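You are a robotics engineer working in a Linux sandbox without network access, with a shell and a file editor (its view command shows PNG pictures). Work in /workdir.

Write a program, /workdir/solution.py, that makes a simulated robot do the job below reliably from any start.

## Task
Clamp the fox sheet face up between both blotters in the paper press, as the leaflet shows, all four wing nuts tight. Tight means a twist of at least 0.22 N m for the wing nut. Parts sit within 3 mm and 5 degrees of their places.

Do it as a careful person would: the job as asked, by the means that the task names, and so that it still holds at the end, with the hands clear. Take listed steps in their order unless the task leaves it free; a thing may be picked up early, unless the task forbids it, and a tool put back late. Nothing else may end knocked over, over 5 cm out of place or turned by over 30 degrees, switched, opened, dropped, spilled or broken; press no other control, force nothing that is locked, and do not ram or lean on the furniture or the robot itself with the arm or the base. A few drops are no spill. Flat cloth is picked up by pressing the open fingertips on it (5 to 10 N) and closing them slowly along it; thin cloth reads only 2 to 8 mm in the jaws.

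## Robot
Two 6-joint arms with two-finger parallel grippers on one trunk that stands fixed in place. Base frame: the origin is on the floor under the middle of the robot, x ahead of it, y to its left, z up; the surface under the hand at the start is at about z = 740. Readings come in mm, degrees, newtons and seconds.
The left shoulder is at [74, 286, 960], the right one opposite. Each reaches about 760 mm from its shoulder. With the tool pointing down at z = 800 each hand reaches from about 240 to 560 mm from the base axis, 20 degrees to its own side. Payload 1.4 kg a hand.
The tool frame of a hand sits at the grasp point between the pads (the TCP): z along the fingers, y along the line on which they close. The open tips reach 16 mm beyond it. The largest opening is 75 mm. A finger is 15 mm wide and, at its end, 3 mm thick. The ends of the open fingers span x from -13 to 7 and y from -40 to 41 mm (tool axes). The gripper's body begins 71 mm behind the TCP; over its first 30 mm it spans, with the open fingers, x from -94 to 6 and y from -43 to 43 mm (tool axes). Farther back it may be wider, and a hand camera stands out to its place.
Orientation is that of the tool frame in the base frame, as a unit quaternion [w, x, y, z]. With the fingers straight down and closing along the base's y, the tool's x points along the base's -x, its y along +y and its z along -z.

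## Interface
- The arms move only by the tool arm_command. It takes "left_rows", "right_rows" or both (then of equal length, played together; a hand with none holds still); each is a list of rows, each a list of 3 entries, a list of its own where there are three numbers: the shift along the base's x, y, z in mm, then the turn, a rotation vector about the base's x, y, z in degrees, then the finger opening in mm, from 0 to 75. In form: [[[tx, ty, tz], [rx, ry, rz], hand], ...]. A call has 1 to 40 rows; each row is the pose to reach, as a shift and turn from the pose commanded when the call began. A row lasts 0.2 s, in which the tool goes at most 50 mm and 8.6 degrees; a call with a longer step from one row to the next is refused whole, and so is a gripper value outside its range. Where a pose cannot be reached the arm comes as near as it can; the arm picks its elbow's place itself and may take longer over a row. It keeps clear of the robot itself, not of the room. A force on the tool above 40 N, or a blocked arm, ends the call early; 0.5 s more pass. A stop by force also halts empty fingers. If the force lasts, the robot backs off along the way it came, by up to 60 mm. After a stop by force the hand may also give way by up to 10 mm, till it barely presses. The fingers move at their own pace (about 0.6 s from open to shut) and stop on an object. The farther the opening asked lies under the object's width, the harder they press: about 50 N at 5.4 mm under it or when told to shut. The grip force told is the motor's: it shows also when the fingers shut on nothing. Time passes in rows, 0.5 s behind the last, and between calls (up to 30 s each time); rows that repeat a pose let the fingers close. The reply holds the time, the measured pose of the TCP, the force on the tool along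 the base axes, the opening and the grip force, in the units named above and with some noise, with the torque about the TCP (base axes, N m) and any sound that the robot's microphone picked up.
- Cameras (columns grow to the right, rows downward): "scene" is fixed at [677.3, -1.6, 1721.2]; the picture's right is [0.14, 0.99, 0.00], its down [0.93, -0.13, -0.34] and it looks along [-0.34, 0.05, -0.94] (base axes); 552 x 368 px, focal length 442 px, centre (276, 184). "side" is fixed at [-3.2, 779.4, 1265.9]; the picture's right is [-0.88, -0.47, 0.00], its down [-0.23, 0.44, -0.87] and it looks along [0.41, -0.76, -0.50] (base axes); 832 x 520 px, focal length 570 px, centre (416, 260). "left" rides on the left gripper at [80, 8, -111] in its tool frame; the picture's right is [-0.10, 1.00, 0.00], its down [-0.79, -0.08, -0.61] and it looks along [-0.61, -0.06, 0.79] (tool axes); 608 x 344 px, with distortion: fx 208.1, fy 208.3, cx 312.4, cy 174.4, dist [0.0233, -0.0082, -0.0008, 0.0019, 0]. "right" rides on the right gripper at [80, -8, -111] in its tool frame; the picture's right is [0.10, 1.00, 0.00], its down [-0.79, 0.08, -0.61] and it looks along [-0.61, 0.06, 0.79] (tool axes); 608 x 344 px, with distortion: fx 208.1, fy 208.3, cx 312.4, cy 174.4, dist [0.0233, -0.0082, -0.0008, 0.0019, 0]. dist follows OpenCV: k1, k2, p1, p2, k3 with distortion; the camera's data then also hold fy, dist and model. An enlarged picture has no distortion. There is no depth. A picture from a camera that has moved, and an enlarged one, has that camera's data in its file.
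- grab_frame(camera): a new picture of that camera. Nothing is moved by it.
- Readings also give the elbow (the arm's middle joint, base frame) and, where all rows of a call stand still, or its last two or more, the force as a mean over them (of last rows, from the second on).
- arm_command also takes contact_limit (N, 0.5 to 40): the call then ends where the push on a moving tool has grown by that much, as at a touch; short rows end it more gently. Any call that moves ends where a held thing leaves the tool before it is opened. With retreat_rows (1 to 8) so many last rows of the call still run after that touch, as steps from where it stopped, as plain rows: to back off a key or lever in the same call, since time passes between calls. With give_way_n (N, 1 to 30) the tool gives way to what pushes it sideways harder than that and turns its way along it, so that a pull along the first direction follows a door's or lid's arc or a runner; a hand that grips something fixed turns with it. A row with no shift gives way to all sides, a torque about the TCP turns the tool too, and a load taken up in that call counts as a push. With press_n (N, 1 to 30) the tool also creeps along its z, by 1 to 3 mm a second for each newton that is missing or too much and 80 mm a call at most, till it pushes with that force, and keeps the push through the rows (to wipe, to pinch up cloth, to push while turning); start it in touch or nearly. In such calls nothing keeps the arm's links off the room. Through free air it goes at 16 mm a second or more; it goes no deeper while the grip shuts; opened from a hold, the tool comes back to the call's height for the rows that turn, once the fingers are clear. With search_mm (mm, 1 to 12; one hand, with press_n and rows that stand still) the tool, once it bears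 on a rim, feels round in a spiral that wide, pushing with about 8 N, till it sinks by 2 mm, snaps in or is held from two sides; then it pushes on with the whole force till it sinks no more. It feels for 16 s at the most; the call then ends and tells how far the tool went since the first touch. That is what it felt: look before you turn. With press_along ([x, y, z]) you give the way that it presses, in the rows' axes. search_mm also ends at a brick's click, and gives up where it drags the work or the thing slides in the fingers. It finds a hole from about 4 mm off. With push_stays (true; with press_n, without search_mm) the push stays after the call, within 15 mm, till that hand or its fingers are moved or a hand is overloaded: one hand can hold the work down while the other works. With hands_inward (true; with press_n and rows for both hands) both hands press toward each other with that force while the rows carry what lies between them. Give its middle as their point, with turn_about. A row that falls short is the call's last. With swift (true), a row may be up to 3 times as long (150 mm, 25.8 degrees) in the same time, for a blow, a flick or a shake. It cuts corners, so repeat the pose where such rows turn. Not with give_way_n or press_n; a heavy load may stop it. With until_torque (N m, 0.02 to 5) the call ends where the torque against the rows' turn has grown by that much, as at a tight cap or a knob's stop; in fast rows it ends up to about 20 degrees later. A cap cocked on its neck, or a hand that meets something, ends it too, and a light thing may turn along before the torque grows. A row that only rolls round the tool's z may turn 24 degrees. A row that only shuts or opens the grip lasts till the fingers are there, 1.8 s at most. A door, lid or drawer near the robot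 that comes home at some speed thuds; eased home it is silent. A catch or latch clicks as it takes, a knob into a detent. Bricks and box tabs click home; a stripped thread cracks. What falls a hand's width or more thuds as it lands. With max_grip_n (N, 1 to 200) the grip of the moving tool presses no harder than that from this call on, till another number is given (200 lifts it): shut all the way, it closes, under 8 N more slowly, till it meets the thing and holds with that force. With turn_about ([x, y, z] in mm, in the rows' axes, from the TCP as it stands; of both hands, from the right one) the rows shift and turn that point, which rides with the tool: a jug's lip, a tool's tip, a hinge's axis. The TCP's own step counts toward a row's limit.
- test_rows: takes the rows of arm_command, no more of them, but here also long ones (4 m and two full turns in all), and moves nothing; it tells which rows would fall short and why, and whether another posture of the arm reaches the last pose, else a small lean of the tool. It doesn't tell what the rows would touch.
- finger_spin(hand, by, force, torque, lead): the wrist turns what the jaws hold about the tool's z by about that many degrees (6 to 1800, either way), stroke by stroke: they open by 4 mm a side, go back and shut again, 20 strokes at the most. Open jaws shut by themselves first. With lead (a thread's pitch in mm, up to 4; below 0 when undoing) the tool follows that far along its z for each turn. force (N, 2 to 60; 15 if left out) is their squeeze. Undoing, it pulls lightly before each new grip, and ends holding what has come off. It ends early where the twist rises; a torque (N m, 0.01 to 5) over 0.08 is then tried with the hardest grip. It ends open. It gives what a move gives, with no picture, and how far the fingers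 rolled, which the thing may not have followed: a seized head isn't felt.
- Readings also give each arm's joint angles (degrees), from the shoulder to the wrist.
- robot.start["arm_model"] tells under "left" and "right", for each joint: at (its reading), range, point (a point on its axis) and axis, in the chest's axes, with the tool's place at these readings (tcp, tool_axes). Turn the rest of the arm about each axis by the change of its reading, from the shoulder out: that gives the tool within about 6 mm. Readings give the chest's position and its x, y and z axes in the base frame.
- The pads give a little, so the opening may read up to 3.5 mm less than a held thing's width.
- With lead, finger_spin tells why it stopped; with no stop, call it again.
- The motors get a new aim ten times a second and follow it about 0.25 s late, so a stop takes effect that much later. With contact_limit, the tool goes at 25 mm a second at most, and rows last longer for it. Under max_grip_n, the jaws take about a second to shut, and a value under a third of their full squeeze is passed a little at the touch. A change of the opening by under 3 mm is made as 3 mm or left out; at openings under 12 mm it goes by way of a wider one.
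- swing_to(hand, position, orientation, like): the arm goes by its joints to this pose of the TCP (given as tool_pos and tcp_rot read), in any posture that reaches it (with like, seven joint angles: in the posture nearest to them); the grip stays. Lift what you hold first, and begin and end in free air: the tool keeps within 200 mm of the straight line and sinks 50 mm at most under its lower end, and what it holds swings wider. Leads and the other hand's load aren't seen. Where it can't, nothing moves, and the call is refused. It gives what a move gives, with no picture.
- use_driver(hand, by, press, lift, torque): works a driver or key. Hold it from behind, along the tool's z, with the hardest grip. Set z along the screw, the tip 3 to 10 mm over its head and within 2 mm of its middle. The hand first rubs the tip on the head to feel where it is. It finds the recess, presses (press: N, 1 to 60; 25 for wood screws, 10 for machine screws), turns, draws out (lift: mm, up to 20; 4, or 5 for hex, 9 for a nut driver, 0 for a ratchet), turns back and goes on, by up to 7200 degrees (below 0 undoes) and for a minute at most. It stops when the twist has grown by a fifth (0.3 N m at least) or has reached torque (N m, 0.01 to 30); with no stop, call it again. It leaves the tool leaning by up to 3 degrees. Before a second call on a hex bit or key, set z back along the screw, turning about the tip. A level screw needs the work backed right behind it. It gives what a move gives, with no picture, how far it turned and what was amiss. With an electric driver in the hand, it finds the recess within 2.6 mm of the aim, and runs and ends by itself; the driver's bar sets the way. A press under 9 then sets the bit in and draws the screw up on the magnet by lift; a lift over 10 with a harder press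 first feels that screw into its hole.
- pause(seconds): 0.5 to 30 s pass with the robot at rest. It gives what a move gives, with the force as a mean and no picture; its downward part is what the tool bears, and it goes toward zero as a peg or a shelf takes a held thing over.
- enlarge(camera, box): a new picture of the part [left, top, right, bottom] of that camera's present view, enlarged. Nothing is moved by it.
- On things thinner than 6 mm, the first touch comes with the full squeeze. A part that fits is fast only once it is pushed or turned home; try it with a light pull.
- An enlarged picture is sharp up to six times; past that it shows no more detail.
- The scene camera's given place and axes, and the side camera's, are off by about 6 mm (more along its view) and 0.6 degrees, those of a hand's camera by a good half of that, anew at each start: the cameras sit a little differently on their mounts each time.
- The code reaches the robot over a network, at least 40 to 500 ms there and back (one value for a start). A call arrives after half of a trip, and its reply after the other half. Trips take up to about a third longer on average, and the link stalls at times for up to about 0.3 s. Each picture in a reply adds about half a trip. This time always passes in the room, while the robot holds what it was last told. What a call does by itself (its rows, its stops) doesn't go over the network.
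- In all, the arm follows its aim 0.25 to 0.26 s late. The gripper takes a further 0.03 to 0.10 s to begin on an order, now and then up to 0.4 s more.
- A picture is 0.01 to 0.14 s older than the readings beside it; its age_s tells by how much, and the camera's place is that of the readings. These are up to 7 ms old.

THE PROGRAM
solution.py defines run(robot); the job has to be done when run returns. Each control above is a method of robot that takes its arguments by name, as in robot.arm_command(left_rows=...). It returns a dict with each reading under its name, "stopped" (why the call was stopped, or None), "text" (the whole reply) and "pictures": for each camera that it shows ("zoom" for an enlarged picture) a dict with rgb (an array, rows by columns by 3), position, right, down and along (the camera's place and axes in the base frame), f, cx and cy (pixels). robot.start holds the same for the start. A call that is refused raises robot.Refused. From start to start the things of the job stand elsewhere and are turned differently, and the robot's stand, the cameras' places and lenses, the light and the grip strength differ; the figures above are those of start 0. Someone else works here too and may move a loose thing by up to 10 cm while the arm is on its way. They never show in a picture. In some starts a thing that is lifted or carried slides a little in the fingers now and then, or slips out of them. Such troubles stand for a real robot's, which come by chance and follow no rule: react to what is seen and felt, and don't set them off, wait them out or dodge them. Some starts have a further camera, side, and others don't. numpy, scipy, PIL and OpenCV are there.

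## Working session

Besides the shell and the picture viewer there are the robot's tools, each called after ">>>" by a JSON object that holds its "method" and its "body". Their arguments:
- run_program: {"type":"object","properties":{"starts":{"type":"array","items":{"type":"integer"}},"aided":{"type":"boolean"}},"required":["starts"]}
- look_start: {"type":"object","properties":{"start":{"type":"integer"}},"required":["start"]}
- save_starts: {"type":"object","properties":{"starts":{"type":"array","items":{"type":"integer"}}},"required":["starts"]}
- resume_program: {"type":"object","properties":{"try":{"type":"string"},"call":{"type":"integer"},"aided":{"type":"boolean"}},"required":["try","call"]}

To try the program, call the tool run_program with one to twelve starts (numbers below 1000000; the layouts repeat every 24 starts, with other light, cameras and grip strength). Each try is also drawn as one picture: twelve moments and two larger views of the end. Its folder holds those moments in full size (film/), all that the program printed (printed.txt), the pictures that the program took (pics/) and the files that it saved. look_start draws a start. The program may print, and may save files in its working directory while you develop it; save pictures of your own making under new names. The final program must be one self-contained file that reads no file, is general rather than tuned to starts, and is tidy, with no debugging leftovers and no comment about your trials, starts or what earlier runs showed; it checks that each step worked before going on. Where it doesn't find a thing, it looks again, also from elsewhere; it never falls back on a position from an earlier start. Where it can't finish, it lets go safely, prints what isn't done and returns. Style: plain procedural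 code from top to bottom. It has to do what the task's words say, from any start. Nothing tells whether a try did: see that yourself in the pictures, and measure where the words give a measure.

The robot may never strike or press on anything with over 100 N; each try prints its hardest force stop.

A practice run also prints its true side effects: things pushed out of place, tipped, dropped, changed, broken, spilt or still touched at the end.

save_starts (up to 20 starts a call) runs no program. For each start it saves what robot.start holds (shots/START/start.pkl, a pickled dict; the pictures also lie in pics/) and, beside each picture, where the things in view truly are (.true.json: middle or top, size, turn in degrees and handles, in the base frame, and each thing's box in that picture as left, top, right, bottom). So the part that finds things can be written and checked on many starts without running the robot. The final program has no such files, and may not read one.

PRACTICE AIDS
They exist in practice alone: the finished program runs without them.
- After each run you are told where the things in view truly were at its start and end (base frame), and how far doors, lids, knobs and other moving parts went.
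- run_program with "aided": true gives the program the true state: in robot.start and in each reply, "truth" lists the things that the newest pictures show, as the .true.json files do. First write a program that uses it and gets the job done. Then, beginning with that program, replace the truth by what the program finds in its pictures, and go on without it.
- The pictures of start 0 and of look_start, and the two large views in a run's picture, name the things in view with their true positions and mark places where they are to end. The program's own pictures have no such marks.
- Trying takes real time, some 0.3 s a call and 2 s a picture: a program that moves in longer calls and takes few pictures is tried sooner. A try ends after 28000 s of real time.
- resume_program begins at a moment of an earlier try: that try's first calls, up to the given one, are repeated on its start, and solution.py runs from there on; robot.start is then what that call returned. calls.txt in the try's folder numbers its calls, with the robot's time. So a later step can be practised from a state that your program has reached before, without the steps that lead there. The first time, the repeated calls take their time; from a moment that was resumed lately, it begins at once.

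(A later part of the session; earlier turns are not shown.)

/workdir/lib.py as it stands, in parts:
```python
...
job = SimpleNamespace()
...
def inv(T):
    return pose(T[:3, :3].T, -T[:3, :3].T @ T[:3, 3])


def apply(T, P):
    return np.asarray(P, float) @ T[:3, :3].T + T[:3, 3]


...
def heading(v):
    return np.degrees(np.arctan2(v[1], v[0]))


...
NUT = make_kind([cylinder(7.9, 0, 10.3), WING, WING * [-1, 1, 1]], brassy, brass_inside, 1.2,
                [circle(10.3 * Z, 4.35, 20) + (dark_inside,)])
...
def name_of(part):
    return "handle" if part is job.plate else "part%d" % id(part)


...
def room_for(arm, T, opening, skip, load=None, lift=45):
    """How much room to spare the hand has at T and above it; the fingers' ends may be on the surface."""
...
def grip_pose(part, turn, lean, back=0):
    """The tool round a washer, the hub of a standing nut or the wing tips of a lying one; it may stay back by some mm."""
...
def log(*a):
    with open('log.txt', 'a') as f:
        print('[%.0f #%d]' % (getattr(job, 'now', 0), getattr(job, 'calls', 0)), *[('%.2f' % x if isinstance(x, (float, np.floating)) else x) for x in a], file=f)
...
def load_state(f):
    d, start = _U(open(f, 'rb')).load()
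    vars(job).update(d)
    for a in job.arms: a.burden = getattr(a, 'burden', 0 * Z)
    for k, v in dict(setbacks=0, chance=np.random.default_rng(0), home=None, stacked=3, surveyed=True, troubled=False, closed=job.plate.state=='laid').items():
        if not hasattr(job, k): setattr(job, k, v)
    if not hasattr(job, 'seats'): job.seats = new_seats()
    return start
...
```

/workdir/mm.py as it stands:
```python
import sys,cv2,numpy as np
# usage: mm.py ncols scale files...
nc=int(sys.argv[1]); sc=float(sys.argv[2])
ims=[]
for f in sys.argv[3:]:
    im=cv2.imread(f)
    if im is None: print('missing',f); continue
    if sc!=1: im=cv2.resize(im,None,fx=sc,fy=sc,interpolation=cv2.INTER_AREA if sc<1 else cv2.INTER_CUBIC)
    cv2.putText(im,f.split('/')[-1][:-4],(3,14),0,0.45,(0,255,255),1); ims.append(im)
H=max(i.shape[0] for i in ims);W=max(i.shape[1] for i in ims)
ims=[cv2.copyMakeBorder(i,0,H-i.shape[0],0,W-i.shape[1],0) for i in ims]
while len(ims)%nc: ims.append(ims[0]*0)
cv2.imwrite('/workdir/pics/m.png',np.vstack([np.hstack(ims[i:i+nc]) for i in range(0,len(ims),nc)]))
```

```bash
cd /workdir && cat > lg3.sh <<'E'
for d in runs/$1_*; do echo == $d; grep -E "MOVE|HELD|TROUBLE|TRUE|NONE| gap " $d/log.txt | sed 's/\[[0-9]* #[0-9]*\] //; s/np.int64//g; s/  */ /g' | awk '/MOVE/{printf "\n"} {printf "%s | ", $0}' | sed 's/MOVE \([lr]\)[a-z]* \[[^]]*\]/\1/; s/\[[^]]*\] F/F/; s/TRUE wing nut \[[^]]*\]//; s/the arm was stopped: stopped in//; s/; the commanded.*//' | cut -c1-170; echo; done
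E
sh lg3.sh 059
```

```text
== runs/059_start49

r 87.73 (180, 41) -28 F 200 | gap 37.50 39.50 |  21.00 21 | HELD 200 [37.3, 37.3, 37.3] 22.28 | TROUBLE 200 Trouble(' row 11 (right hand): the held thing left the tool
l 97.65 (180, 41) -28 F 20 | 
l 98.11 (180, 41) -28 F 9 | 
l 97.90 (180, 35) -28 F 200 | 
l 97.90 (180, 35) -28 F 20 | 
l 97.53 (180, 35) -28 F 9 | 
l 97.95 (180, 41) -28 F 200 | 
l 97.90 (180, 41) -28 F 20 | 
l 98.15 (180, 41) -28 F 9 | 

== runs/059_start65

r 87.74 (0, -13) 44 F 200 | gap 38.20 39.50 |  113.00 36 | HELD 200 [37.8, 37.8, 37.8] 32.26 | 
r 86.88 (180, 41) -28 F 20 | gap 37.80 39.50 |  40.00 20 | HELD 20 [37.8, 37.8, 37.8] 21.44 | 
r 87.59 (180, 41) -28 F 9 | gap 37.80 39.50 |  -177.00 20 | HELD 9 [37.8, 37.8, 37.8] 21.16 | 
r 86.95 (180, 35) -28 F 200 | gap 37.80 39.50 |  40.00 29 | HELD 200 [37.4, 37.4, 37.4] 27.74 | 
r 88.65 (0, -19) 44 F 20 | gap 37.80 39.50 |  108.00 26 | HELD 20 [37.8, 37.8, 37.8] 25.69 | 
r 87.95 (0, -19) 44 F 9 | gap 37.80 39.50 | TROUBLE 9 Trouble(' row 4 (right hand): the held thing left the tool
r 87.70 (180, 41) -28 F 200 | gap 37.40 39.50 |  41.00 21 | HELD 200 [37.4, 37.4, 37.4] 21.77 | TROUBLE 200 Trouble(' row 21 (right hand): the held thing left the tool

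== runs/059_start72
NONE | 

== runs/059_start73

r 87.65 (180, 41) -28 F 200 | gap 37.20 39.50 |  21.00 21 | HELD 200 [37.2, 37.2, 37.2] 22.05 | 
r 86.78 (180, 41) -28 F 20 | 
r 88.40 (180, 41) -28 F 9 | gap 38.00 39.50 |  22.00 21 | HELD 9 [38.0, 38.0, 38.0] 22.23 | 
r 88.50 (180, 41) -28 F 200 | 
r 88.38 (180, 41) -28 F 20 | gap 37.60 39.50 |  22.00 21 | HELD 20 [37.6, 37.6, 37.6] 21.70 | NONE | 
```

```bash
cd /workdir && sed -n '634,720p' runs/051_start80/log.txt | grep -v -E "census|_plate|regain|snapshot" | sed 's/  */ /g' | cut -c1-150 | head -60; ls runs/051_start80/ | tr '\n' ' '
```

```text
[1715 #880] MOVE left [410.97 431.97 757.86] 88.27 (0, -19) 44 [418.11 436.31 769.52]
[1719 #883] 251_look [-1.79 0.22 0.1 0.38 0.46 0.17] 0.84
[1722 #885] 252_look [ 0.76 -1.88 0.37 0.94 0.11 0.34] 0.83
[1725 #886] down [ 0.34 1.68 -0.17 0.28 -0.04 -0.45] [1.7 0. 3.1]
[1727 #887] gap 37.30 39.50
[1735 #891] >> arm_command stopped in row 14 (left hand): the held thing left the tool; the commanded pose is now the measured one
[1735 #891] TROUBLE put_nuts Trouble('the arm was stopped: stopped in row 14 (left hand): the held thing left the tool; the commanded pose is now the 
[1754 #910] 258_small [380. 422.] 0.40 [387.93 428.96 752.12] 118.10 0.96
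[1754 #910] MOVE left [387.93 428.96 752.12] 118.10 (180, -25) -25 [424.51 454.31 765.73]
[1767 #913] 259_look [-2.45 3.52 1.1 2.03 0.99 0.07] 0.96
[1772 #917] 260_look [-0.3 -0.45 1.21 1.26 1.53 0.16] 0.89
[1775 #918] down [-0.83 -0.12 6.76 -0.15 0.12 -0.31] [-1.2 0.1 4.8]
[1775 #918] TROUBLE put_nuts Trouble('the fingers did not get down beside the part')
[1791 #936] 266_small [380. 422.] 0.41 [387.9 428.99 752.06] 117.88 0.96
[1791 #936] MOVE left [387.9 428.99 752.06] 117.88 (180, -25) -25 [424.52 454.3 765.73]
[1805 #939] 267_look [-2.44 3.28 1.1 2.22 1.04 0.21] 0.94
[1810 #944] 268_look [0.09 0.21 0.23 0.91 0.45 0.08] 0.90
[1813 #945] down [-0.09 -0.08 7.82 -0.16 0.24 0.08] [-1. 0.4 4.1]
[1813 #945] TROUBLE put_nuts Trouble('the fingers did not get down beside the part')
[1830 #963] 274_small [380. 422.] 0.42 [387.9 428.94 752.05] 118.41 0.95
[1830 #963] MOVE left [387.9 428.94 752.05] 118.41 (180, -25) -25 [424.51 454.32 765.73]
[1843 #966] 275_look [-2.85 3.6 1.33 2.1 1.55 0.35] 0.89
[1846 #968] 276_look [ 0.62 -0.11 0.73 0.67 0.61 -0.15] 0.91
[1848 #969] down [-1.33 0.42 7.18 -0.32 0.31 0.06] [-0.5 0.1 5.9]
[1848 #969] TROUBLE put_nuts Trouble('the fingers did not get down beside the part')
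[1864 #987] 282_small [380. 422.] 0.40 [387.92 428.96 752.07] 118.34 0.97
[1864 #987] MOVE left [387.92 428.96 752.07] 118.34 (180, -25) -25 [424.51 454.31 765.73]
[1878 #990] 283_look [-2.09 3.32 2.4 1.59 0.83 0.14] 0.93
[1880 #992] 284_look [ 0.35 -0.45 0.27 1.96 1.89 0.2 ] 0.92
[1883 #993] down [-0.54 0.3 6.54 -0.34 0.14 -0.14] [0.8 0.9 4.3]
[1883 #993] TROUBLE put_nuts Trouble('the fingers did not get down beside the part')
[1899 #1011] 290_small [380. 422.] 0.39 [387.91 428.97 752.1 ] 118.22 0.97
[1899 #1011] MOVE left [387.91 428.97 752.1 ] 118.22 (180, -25) -25 [424.52 454.31 765.73]
[1912 #1014] 291_look [-2.56 3.36 1.55 1.61 0.99 0.06] 0.93
[1914 #1016] 292_look [ 0.69 -0.09 0.94 1.67 1.7 0.38] 0.90
[1917 #1017] down [-0.48 0.69 6.58 -0.03 -0.01 -0.01] [-1.2 -0.1 5.4]
[1917 #1017] TROUBLE put_nuts Trouble('the fingers did not get down beside the part')
calls.txt dbg film film.png log.txt moves.pkl pics printed.txt solution.py state_cal.pkl state_down1.pkl state_down2.pkl state_down3.pkl state_laid0.pkl state_laid1.pkl state_laid2.pkl state_plate.pkl state_sheets.pkl state_trouble1017.pkl state_trouble1042.pkl state_trouble1068.pkl state_trouble650.pkl state_trouble891.pkl state_trouble918.pkl state_trouble945.pkl state_trouble969.pkl state_trouble993.pkl state_washers.pkl 
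```

```bash
cd /workdir && python3 mm.py 3 0.6 runs/051_start80/dbg/258_small.jpg runs/051_start80/dbg/259_look.jpg runs/051_start80/dbg/260_look.jpg && python3 - <<'E'
from off import *
load_state('runs/051_start80/state_trouble918.pkl')
n=[n for n in job.nuts if n.state=='loose'][0]
print(n.T); print('board',job.board[:3,3],heading(job.board[:3,0]),'base',job.base[:3,3],heading(job.base[:3,0]))
print(apply(inv(job.board),apply(n.T,[[19.8,0,12.6],[-19.8,0,12.6],[0,0,0]])))
print(apply(n.T,np.vstack(NUT.body))[:,2].min())
T=grip_pose(n,180,-25); print(T); 
print(apply(inv(job.board),apply(T,[[6,27,17],[-5.5,27,17],[6,-27,17],[-5.5,-27,17]])))
print([room_for(job.arms[0],T,54,[name_of(n)])])
E
```

```text
[[ -0.61   0.35  -0.71 385.18]
 [  0.79   0.32  -0.53 432.02]
 [  0.04  -0.88  -0.47 754.43]
 [  0.     0.     0.     1.  ]]
board [552.86 197.25 748.  ] -0.018557943153623975 base [471.63 285.16 770.5 ] -2.1329492733560684
[[-188.8   243.71    1.25]
 [-164.52  212.46   -0.25]
 [-167.75  234.72    6.43]]
742.6201934907006
[[ -0.72  -0.61  -0.33 380.04]
 [ -0.56   0.79  -0.26 428.3 ]
 [  0.42   0.    -0.91 760.35]
 [  0.     0.     0.     1.  ]]
[[-199.43  244.57   -0.52]
 [-191.2   250.97   -5.38]
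 [-166.3   201.93   -0.52]
 [-158.07  208.32   -5.38]]
[np.float64(6.496399077837964)]
```

View /workdir/pics/m.png

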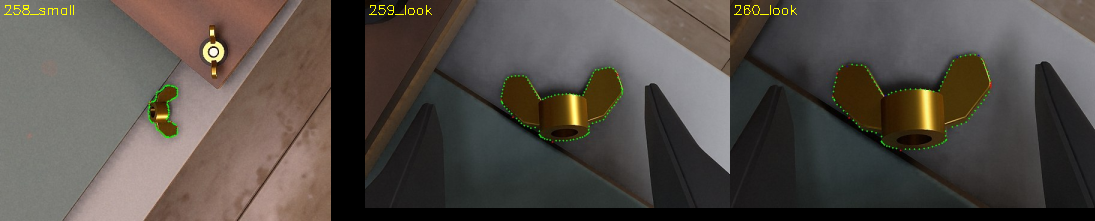

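```bash
cd /workdir && n=$(grep -n "snapshot sheets" runs/051_start82/log.txt | cut -d: -f1); sed -n "$n,\$p" runs/051_start82/log.txt | grep -v -E "census|regain|snapshot|_small|_base " | sed 's/  */ /g' | cut -c1-170 | head -75
```

```text
[636 #437] plate room 5.50
[636 #437] PLAN left [ 0.77 0. -0.64]
[642 #440] 161_plate [-5.74 -2.29 -2.49 -0.5 1.11 0.26] 0.96
[650 #446] gap 21.80 22.00
[653 #447] >> arm_command stopped in row 10 (left hand): the held thing left the tool; the commanded pose is now the measured one
[653 #447] TROUBLE lay_plate Trouble('the arm was stopped: stopped in row 10 (left hand): the held thing left the tool; the commanded pose is now the measured one')
[668 #462] 164_plate [494. 594. 762.] 0.85
[668 #472] plate room 6.95
[668 #472] PLAN left [ 0.77 0. -0.64]
[681 #475] 173_plate [-5.35 -4.53 -1.64 1.37 1.25 0.3 ] 0.97
[686 #478] gap 21.80 22.00
[689 #480] 174_inhand [ 0.11 -0.8 1.98 0.08 -0.02 -0.15] 0.87
[694 #483] 175_plate [ 5.8 -7.65 0. 0. -0. -0.41] 0.92
[697 #485] 176_inhand [ 0.39 1.17 0.09 1.03 -0.02 0.36] 0.86
[698 #487] 177_plate [ 1.66 0.25 -0. -0. -0. -0.45] 0.87
[698 #487] hover [-1.98 -0.77 -1.03 0.01 -0.37 0.38] [ 0.06 0.13 -0.09 -0.42 0.13 -0.05]
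[703 #491] settle gave up [ 0.8 0.61 1.13 0.11 -0.42 0.19]
[703 #492] 178_plate [-0.05 -0.54 -0. -0. -0. 0.08] 0.90
[703 #492] hover [ 1.09 1.24 1.21 0.11 -0.42 0.12] [ 0.02 0.11 0.01 -0.51 -0.04 -0.06]
[707 #496] 179_plate [-0.09 -0.51 -0. -0. -0. -0.04] 0.91
[707 #496] hover [ 0.09 1.21 0.41 0.01 -0.02 -0.04] [ 0.02 0.11 0.01 -0.46 0.15 -0.06]
[708 #498] 180_plate [ 0.1 -0.1 -0. -0. -0. 0. ] 0.91
[708 #498] hover [ 0. 0.66 0.34 -0.06 -0. -0.26] [ 0.02 0.11 0.01 -0.46 0.2 -0.06]
[708 #499] TRUE [558.0, 200.0] -90.00 [('plate', [1.0, 0.0, 52.0], 0.0, 1)]
[712 #500] lower -0.15 [ 1.12 -0.23 29.75 0.13 -0.26 0.41] [-1.6 1.3 1. ]
[716 #501] lower 0.24 [ 1.74 -0.36 30.14 0.01 -1.03 0.34] [-6. 1.2 2.5]
[716 #502] TRUE [558.0, 200.0] -90.00 [('plate', [2.0, 0.0, 46.0], 1.0, 1)]
[719 #504] 181_inhand [-2.15 1.07 -0.05 -0.37 1.82 0.4 ] 0.92
[722 #507] 182_plate [ 1.94 -0.95 -0. 0. -0. -0.26] 0.89
[722 #507] hover [-1.56 1.02 0.74 -0.03 -0.11 0.51] [-0.06 0.17 0.12 -0.48 0.22 -0.03]
[726 #511] settle gave up [ 1.44 0.76 2.34 0.1 -0.43 0.09]
[726 #512] 183_plate [-0.01 0.67 -0. 0. -0. 0.03] 0.88
[726 #512] hover [ 1.68 0.16 2.42 0.1 -0.43 0.05] [-0. 0.03 0.25 -0.51 0.12 -0.08]
[731 #516] settle gave up [0.17 0.28 0.7 0.14 0.11 0.11]
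[731 #517] 184_plate [-0.34 0.07 -0. 0. 0. 0.07] 0.90
[731 #517] hover [0.47 0.3 0.66 0.14 0.11 0.04] [ 0. 0.03 0.15 -0.54 0.21 0.04]
[731 #518] TRUE [558.0, 200.0] -90.00 [('plate', [-2.0, 1.0, 51.0], 0.0, 1)]
[735 #519] lower -5.08 [-2.63 -0.01 24.82 -0.21 -0.03 0.01] [ 1.3 -1.2 -3.5]
[740 #520] lower -13.99 [-3.19 0.93 15.91 -0.09 -0.43 0.11] [ 0.8 -0.2 -4. ]
[746 #523] 185_inhand [-2.24 1.19 0.11 -0.38 2.93 1.29] 0.72
[746 #523] seat 10.78 10.75 [-9.1 1.7 8.3]
[749 #525] 186_inhand [-0.86 0.52 -0.15 -0.05 0.33 0.28] 0.77
[749 #525] seat 10.75 10.72 [-13. 1.6 10.6]
[752 #527] 187_inhand [-2.22 1.71 -0.31 0.01 1.88 -0.21] 0.76
[752 #527] seat 10.72 10.60 [-11.8 1.1 11.1]
[756 #529] 188_inhand [-1.22 0.26 0.04 -0.11 0.2 -0.05] 0.79
[756 #529] seat 10.60 10.50 [-15. 1.5 12.6]
[761 #531] 189_inhand [-0.07 -0.33 0.02 0.01 -0.17 -0.1 ] 0.78
[763 #534] 190_plate [ 4.81 -3.82 -0. 0. 0. -1.38] 0.88
[763 #534] hover [-4.12 3.57 1.04 -0.04 -0.24 1.44] [-0.03 0.14 0.15 -0.6 0.21 -0. ]
[766 #537] 191_plate [ 0.23 -0.58 -0. -0. 0. -0.16] 0.84
[766 #537] hover [-0.17 -0.12 0.54 0.02 0.02 -0.09] [-0.05 0.04 0.29 -0.28 0.25 -0.04]
[766 #538] TRUE [565.0, 199.0] -90.00 [('plate', [-7.0, 1.0, 48.0], 0.0, 1)]
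[769 #539] lower 4.92 [ 3.78 0.3 34.82 0.04 -1.37 0.27] [-2.1 0.3 1.6]
[777 #540] lower -11.04 [ 1.3 0.69 18.86 -0.07 -1.13 0.37] [ 0.9 -0.3 -4.6]
[783 #543] 192_inhand [-4.83 -0.1 -2.79 -0.01 7.37 -0.1 ] 0.33
[783 #543] TROUBLE lay_plate Trouble('the plate is not in the hand as it was')
[809 #562] 195_plate [490. 582. 762.] 0.96
[809 #572] plate room 11.70
[809 #572] PLAN left [ 0.64 0. -0.77]
[822 #575] 204_plate [-4.13 -0.8 -3.57 -1.17 1. 0.19] 1.00
[827 #578] gap 21.80 22.00
[831 #581] 205_inhand [-0.59 -3.01 1.69 0.04 0.44 -0.26] 0.90
[837 #584] 206_plate [ 3.73 -6.11 0. -0. -0. -0.39] 0.90
[839 #586] 207_inhand [-1.75 6.14 -0.02 -0.03 -0.04 0.43] 0.91
[844 #590] settle gave up [ 0.25 1.21 -1.01 0.28 -0.02 0.18]
[844 #591] 208_plate [ 4. -5.53 -0. 0. -0. -0.35] 0.97
[844 #591] hover [-3.73 6.9 -1.01 0.28 -0.02 0.53] [-0.1 0.04 0.05 -0.53 0.04 0. ]
[846 #594] 209_plate [ 0.41 0.55 0.03 -0. -0. -0.01] 0.85
[846 #594] hover [-0.24 -1.06 -1.19 -0.1 0.41 0.08] [-0.04 0.07 -0.01 -0.47 0.16 0.06]
[848 #596] 210_plate [ 0.13 0.23 0. -0. -0. 0.04] 0.85
[848 #596] hover [-0.23 -1. -0.98 -0.04 0.35 0.1 ] [-0.04 0.07 -0.01 -0.47 0.09 0.06]
[850 #598] 211_plate [-0.32 -0.79 -0.02 -0. -0. -0.12] 0.87
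[850 #598] hover [ 0.01 0.43 -1.25 0.11 0.36 0.34] [-0.04 0.07 -0.01 -0.47 0.05 0.06]
[850 #599] TRUE [539.0, 205.0] -89.00 [('plate', [1.0, 0.0, 57.0], -1.0, 1)]
```

```bash
cd /workdir && for f in runs/04[6-9]_*/log.txt runs/051_*/log.txt; do s=$(grep -E " seat |PLAN (left|right) \[" $f | sed 's/\[[0-9]* #[0-9]*\] //; s/\[ */[/; s/  */ /g' | awk '/PLAN/{printf "%s z%s: ", substr($2,1,1), $5} /seat/{printf "%s(%s %s %s ", $3,$4,$5,$6}'); n=$(grep -c " lower " $f); [ -n "$s" ] && echo "${f:5:3}/${f:14:2} n$((n/2)) $s" | cut -c1-150; done
```

```text
046/49 n3 l z-0.98]: [-1.9(-1. 3.4]  
046/50 n5 l z-0.64]: [-11.9(2.3 10.2]  [-16.5(2.4 13.9]  [-9.2(2. 9.6]  [-12.3(2.3 11.8]  [-6.5(0.6 6.6]  [-9.8(1.8 9.9]  
046/52 n1 l z-0.97]: l z-0.97]: [1.5(-1.5 3.2]  
046/55 n1 l z-0.94]: [0.2(-0.9 5.7]  [0.5(-1.4 7.2]  
046/56 n2 l z-0.91]: [0.3(-1.2 4.7]  [-3.2(0.6 3.9]  [-3.(0.6 5.9]  
046/57 n1 l z-0.94]: [-1.7(0. 3.6]  [-1.5(1.1 5.8]  
046/58 n1 l z-0.71]: [-5.6(2.2 5.2]  
046/59 n1 l z-0.94]: [0.1(-0.6 4. ] [-0.1(-0.8 4.2]  
046/61 n1 l z-0.98]: [1.9(0. 4.1]  
046/63 n1 l z-0.91]: [-1.2(-0.6 3.6]  
046/64 n5 l z-0.97]: [-1.3(0.6 5.9]  [-1.(-0.4 7.8]  [-0.8(-0.5 11.2]  [-4.(1.8 11.3]  [0.(0.7 4.7]  [-0.3(0.5 6.8]  [-1.4(0.6 8.9]  [-1.4(0.5 10.2]  
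046/65 n2 l z-0.94]: [-2.3(1.7 2.8]  
047/51 n15 l z-0.87]: l z-0.87]: l z-0.82]: l z-0.87]: 1.42([-1.3 -0.7 2.8] 
047/56 n1 l z-0.91]: -0.22([-2.3 -0.2 4.9] 
047/58 n1 l z-0.71]: 1.70([-6. 0.6 6.1] 
047/63 n2 l z-0.91]: 0.13([-0.3 -0.1 6.4] 
047/68 n2 l z-0.91]: -0.83([-1.3 1. 4.2] 
047/69 n1 l z-0.82]: 0.93([-2.6 0.4 3.4] 
051/72 n1 l z-0.91]: 0.23([-1.5 0.6 5.9] 
051/73 n1 l z-0.98]: -0.73([0.6 -0.6 4.1] 
051/74 n1 l z-0.64]: 1.08([-7.1 2.1 8. 
051/75 n1 l z-0.87]: 0.11([-1.4 -0.3 5.1] 
051/76 n1 l z-0.97]: 0.50([0.5 0.6 1.7] 
051/77 n1 l z-0.82]: -0.47([-6.1 1.4 9.2] 
051/78 n1 l z-0.87]: -0.51([-2.1 0.4 3.8] 
051/79 n1 l z-0.94]: 0.71([-0.4 -0.6 2. 
051/80 n1 l z-0.91]: -0.54([-1.2 -0.1 3.6] 
051/81 n1 l z-0.94]: -0.55([-1. 0. 5.8] 
051/82 n16 l z-0.64]: l z-0.64]: 10.75([-9.1 1.7 8.3] 10.72([-13. 1.6 10.6] 10.60([-11.8 1.1 11.1] 10.50([-15. 1.5 12.6] l z-0.77]: 6.56([-7.8 1.9 8.6
051/83 n1 l z-0.94]: 0.91([0. -0.7 5. 
```

```bash
cd /workdir && grep -E "TRUE|TOW|SLIDE|TROUBLE|haul|snapshot" runs/051_start83/log.txt | sed -n '/snapshot sheets/,$p' | sed "s/, /,/g; s/  */ /g; s/'//g" | cut -c1-200 | head -60
```

```text
[320 #247] snapshot sheets
[354 #278] TRUE [458.0,0.0] -90.00 [(plate,[0.0,1.0,56.0],0.0,1)]
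[380 #290] TRUE [458.0,0.0] -90.00 [(otter,[0.0,0.0,-5.0],1.0,0),(otter,[0.0,0.0,-2.0],1.0,0),(plate,[1.0,-1.0,18.0],0.0,0)]
[380 #290] snapshot plate
[589 #473] TOW left 1 [-70. 135. 0.] [-85.1 118.81 0. 0. 0. -10.29] 12.00
[608 #479] haul 12.35 [-0.92 1.78] [ 12.62 -13.33 1.07 -2.77 -2.76 -0.54] [ 2.7 -4.3 -1.7]
[611 #480] haul 28.01 [-2.06 2.98] [12.34 -9.76 0.84 -2. -2.93 -0.43] [ 4.6 -5.7 -0.8]
[612 #481] haul 49.94 [-3.17 3.85] [ 6.82 -5.54 0.61 -1.27 -1.9 -0.08] [ 4.1 -5.5 -0.7]
[614 #482] haul 74.91 [-3.78 4.35] [ 4.31 -3.42 0.37 -0.78 -1.15 0.04] [ 6.1 -6. -0.4]
[616 #483] haul 106.06 [-4.17 4.66] [-0.97 0.8 -0.09 0.07 -0.16 0.05] [ 3.3 -6. 0.3]
[618 #484] haul 117.61 [-4.01 4.53] [ 1.45 -3.11 0.1 -0.56 -0.61 -0.22] [ 5.5 -5.3 0.3]
[619 #485] haul 131.88 [-4.14 4.81] [-0.63 -1.13 -0.25 -0.5 -0.13 0.21] [ 4.1 -5.7 1.1]
[621 #486] haul 146.99 [-4.09 4.91] [-0.54 -0.13 -0.12 -0.23 0.19 0.22] [ 4.1 -5.8 -0.7]
[622 #487] haul 150.95 [-4. 4.93] [ 0.03 -1.23 -0.1 -0.25 -0.06 0.22] [ 4.7 -6.9 -0.4]
[632 #494] TRUE [362.0,113.0] -104.00 [(otter,[0.0,0.0,-5.0],1.0,0),(otter,[-1.0,-1.0,-2.0],1.0,0),(plate,[0.0,-2.0,18.0],0.0,0)]
[761 #596] TRUE [362.0,113.0] -104.00 [(otter,[0.0,0.0,-5.0],1.0,0),(otter,[-1.0,-1.0,-2.0],1.0,0),(plate,[0.0,-2.0,18.0],0.0,0),(asher,[-76.0,96.0,15.0],-11.0,0),(asher,[112.0,49.0,15.0],64.0,0),(ash
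[761 #596] snapshot washers
[772 #601] TROUBLE put_nuts Trouble(a part is not where it was seen)
[772 #601] snapshot trouble601
[995 #698] snapshot down1
[1227 #804] snapshot down2
[1439 #901] snapshot down3
[1456 #910] TROUBLE put_nuts Trouble(the fingers did not close on the part as they should)
[1456 #910] snapshot trouble910
[1496 #944] TROUBLE put_nuts Trouble(the arm was stopped: stopped in row 7 (right hand): the held thing left the tool; the commanded pose is now the measured one)
[1496 #944] snapshot trouble944
[1744 #1067] snapshot down4
[1781 #1083] TRUE [363.0,115.0] -105.00 [(plate,[1.0,0.0,18.0],0.0,0),(g nut,[114.0,47.0,29.0],61.0,0),(g nut,[-75.0,97.0,30.0],58.0,0),(g nut,[76.0,-98.0,29.0],-78.0,0),(g nut,[-114.0,-48.0,29.0],-41
[1811 #1098] TRUE [363.0,115.0] -105.00 [(plate,[1.0,0.0,18.0],0.0,0),(g nut,[114.0,47.0,29.0],60.0,0),(g nut,[-75.0,98.0,30.0],58.0,0),(g nut,[75.0,-98.0,29.0],-78.0,0),(g nut,[-114.0,-47.0,29.0],43.
[1849 #1116] TRUE [363.0,115.0] -105.00 [(plate,[1.0,0.0,18.0],0.0,0),(g nut,[114.0,47.0,29.0],60.0,0),(g nut,[-75.0,98.0,30.0],59.0,0),(g nut,[75.0,-98.0,29.0],-78.0,0),(g nut,[-114.0,-47.0,29.0],43.
[1888 #1133] TRUE [363.0,115.0] -105.00 [(plate,[1.0,1.0,18.0],0.0,0),(g nut,[114.0,47.0,29.0],61.0,0),(g nut,[-75.0,98.0,30.0],59.0,0),(g nut,[75.0,-98.0,29.0],-49.0,0),(g nut,[-114.0,-47.0,29.0],43.
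[1921 #1149] TRUE [363.0,115.0] -105.00 [(plate,[1.0,1.0,18.0],0.0,0),(g nut,[115.0,47.0,29.0],-9.0,0),(g nut,[-75.0,98.0,30.0],59.0,0),(g nut,[75.0,-98.0,29.0],-49.0,0),(g nut,[-114.0,-47.0,29.0],43.
[1937 #1161] TRUE [363.0,115.0] -105.00 [(plate,[1.0,0.0,18.0],0.0,0),(g nut,[114.0,47.0,29.0],-9.0,0),(g nut,[-75.0,98.0,30.0],59.0,0),(g nut,[75.0,-98.0,29.0],-49.0,0),(g nut,[-114.0,-47.0,29.0],42.
[1974 #1178] TRUE [363.0,115.0] -105.00 [(plate,[1.0,1.0,18.0],0.0,0),(g nut,[114.0,47.0,29.0],-9.0,0),(g nut,[-75.0,98.0,29.0],61.0,0),(g nut,[75.0,-98.0,29.0],-49.0,0),(g nut,[-114.0,-47.0,29.0],42.
[1988 #1189] TRUE [363.0,115.0] -105.00 [(plate,[1.0,1.0,18.0],0.0,0),(g nut,[114.0,47.0,29.0],-9.0,0),(g nut,[-75.0,98.0,29.0],61.0,0),(g nut,[75.0,-98.0,29.0],-50.0,0),(g nut,[-114.0,-46.0,29.0],42.
[2004 #1200] TRUE [363.0,115.0] -105.00 [(plate,[1.0,1.0,18.0],0.0,0),(g nut,[114.0,47.0,29.0],-20.0,0),(g nut,[-75.0,98.0,29.0],61.0,0),(g nut,[75.0,-98.0,29.0],-50.0,0),(g nut,[-114.0,-46.0,29.0],42
[2020 #1211] TRUE [363.0,115.0] -105.00 [(plate,[1.0,1.0,18.0],0.0,0),(g nut,[114.0,47.0,29.0],-20.0,0),(g nut,[-75.0,98.0,29.0],61.0,0),(g nut,[75.0,-98.0,29.0],-50.0,0),(g nut,[-114.0,-46.0,29.0],42
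[2052 #1226] TRUE [363.0,115.0] -105.00 [(plate,[1.0,1.0,18.0],0.0,0),(g nut,[115.0,47.0,29.0],-20.0,0),(g nut,[-74.0,99.0,29.0],-23.0,0),(g nut,[75.0,-98.0,29.0],-50.0,0),(g nut,[-114.0,-46.0,29.0],4
[2066 #1237] TRUE [363.0,116.0] -105.00 [(plate,[1.0,0.0,18.0],0.0,0),(g nut,[115.0,46.0,29.0],-20.0,0),(g nut,[-74.0,98.0,29.0],-23.0,0),(g nut,[75.0,-99.0,29.0],-51.0,0),(g nut,[-114.0,-47.0,29.0],4
[2080 #1248] TRUE [363.0,116.0] -105.00 [(plate,[1.0,0.0,18.0],0.0,0),(g nut,[115.0,46.0,29.0],-23.0,0),(g nut,[-74.0,98.0,29.0],-23.0,0),(g nut,[75.0,-99.0,29.0],-51.0,0),(g nut,[-114.0,-47.0,29.0],4
[2095 #1259] TRUE [363.0,116.0] -105.00 [(plate,[1.0,0.0,18.0],0.0,0),(g nut,[114.0,46.0,29.0],-23.0,0),(g nut,[-74.0,98.0,29.0],-23.0,0),(g nut,[75.0,-99.0,29.0],-51.0,0),(g nut,[-114.0,-47.0,29.0],4
[2095 #1259] snapshot tight
[2095 #1259] SLIDE left [ 0.42 0. -0.91] [ 95.03 -117.18 0. 0. 0. 14.92]
[2108 #1266] haul 16.02 [ 1.26 -1.55] [-9.76 10.08 -2.03 1.77 2.18 -0.61] [-5.6 6.5 -2.8]
[2110 #1267] haul 26.23 [ 2.14 -2.46] [-13.34 14.66 -0.35 2.63 2.83 -1.23] [-7.8 9.6 -0.1]
[2112 #1268] haul 33.38 [ 3.34 -3.78] [-15.75 16.64 -0.52 3.23 3.55 -1.82] [-8.5 9.8 -0.2]
[2114 #1269] haul 50.30 [ 4.76 -5.28] [-9.58 9.05 -1.48 2.21 2.14 -2.03] [-4.3 4.9 -3.8]
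[2116 #1270] haul 73.47 [ 5.62 -6.09] [-6.3 3.68 -0.79 1.93 1.16 -2.97] [-4.1 5.1 -4.8]
[2118 #1271] haul 99.18 [ 6.19 -6.42] [-3.15 2.94 -0.97 1.66 0.36 -3.44] [-5. 7.3 -6.5]
[2120 #1272] haul 129.55 [ 6.47 -6.69] [ 0.19 -0.33 -0.84 1.23 -0.31 -3.7 ] [-6.9 5.7 -5.8]
[2121 #1273] haul 168.71 [ 6.44 -6.63] [ 17.98 -16.56 4.95 -3.53 -4.4 -0.55] [-2. 3.5 -9.3]
[2133 #1280] TRUE [482.0,-24.0] -93.00 [(otter,[0.0,3.0,-5.0],1.0,0),(otter,[0.0,1.0,-2.0],1.0,0),(plate,[0.0,0.0,18.0],1.0,0)]
[2133 #1280] SLIDE right [ 0.5 0. -0.87] [-21.67 21.36 0. 0. 0. 2.37]
[2147 #1287] haul 9.20 [-1.42 1.4 ] [ 3.71 -4.49 -1.63 -0.24 -0.27 -0.62] [ 2.9 -1.2 -4. ]
[2149 #1288] haul 18.87 [-1.76 1.81] [ 4.12 -3.38 0.59 -0.38 -0.43 -0.48] [ 5.9 0. -4.3]
[2150 #1289] haul 20.18 [-2.13 2.11] [ 7.3 -7.19 -0.12 -0.39 -0.47 -0.93] [ 5.1 -2.1 -6. ]
[2151 #1290] haul 29.22 [-2.79 2.76] [ 1.54 -0.13 0.01 -0.49 -0.44 -0.02] [ 3.7 -1.7 -4.9]
[2162 #1297] TRUE [463.0,-3.0] -90.00 [(otter,[1.0,3.0,-5.0],0.0,0),(otter,[1.0,1.0,-2.0],1.0,0),(plate,[1.0,1.0,18.0],0.0,0)]
```

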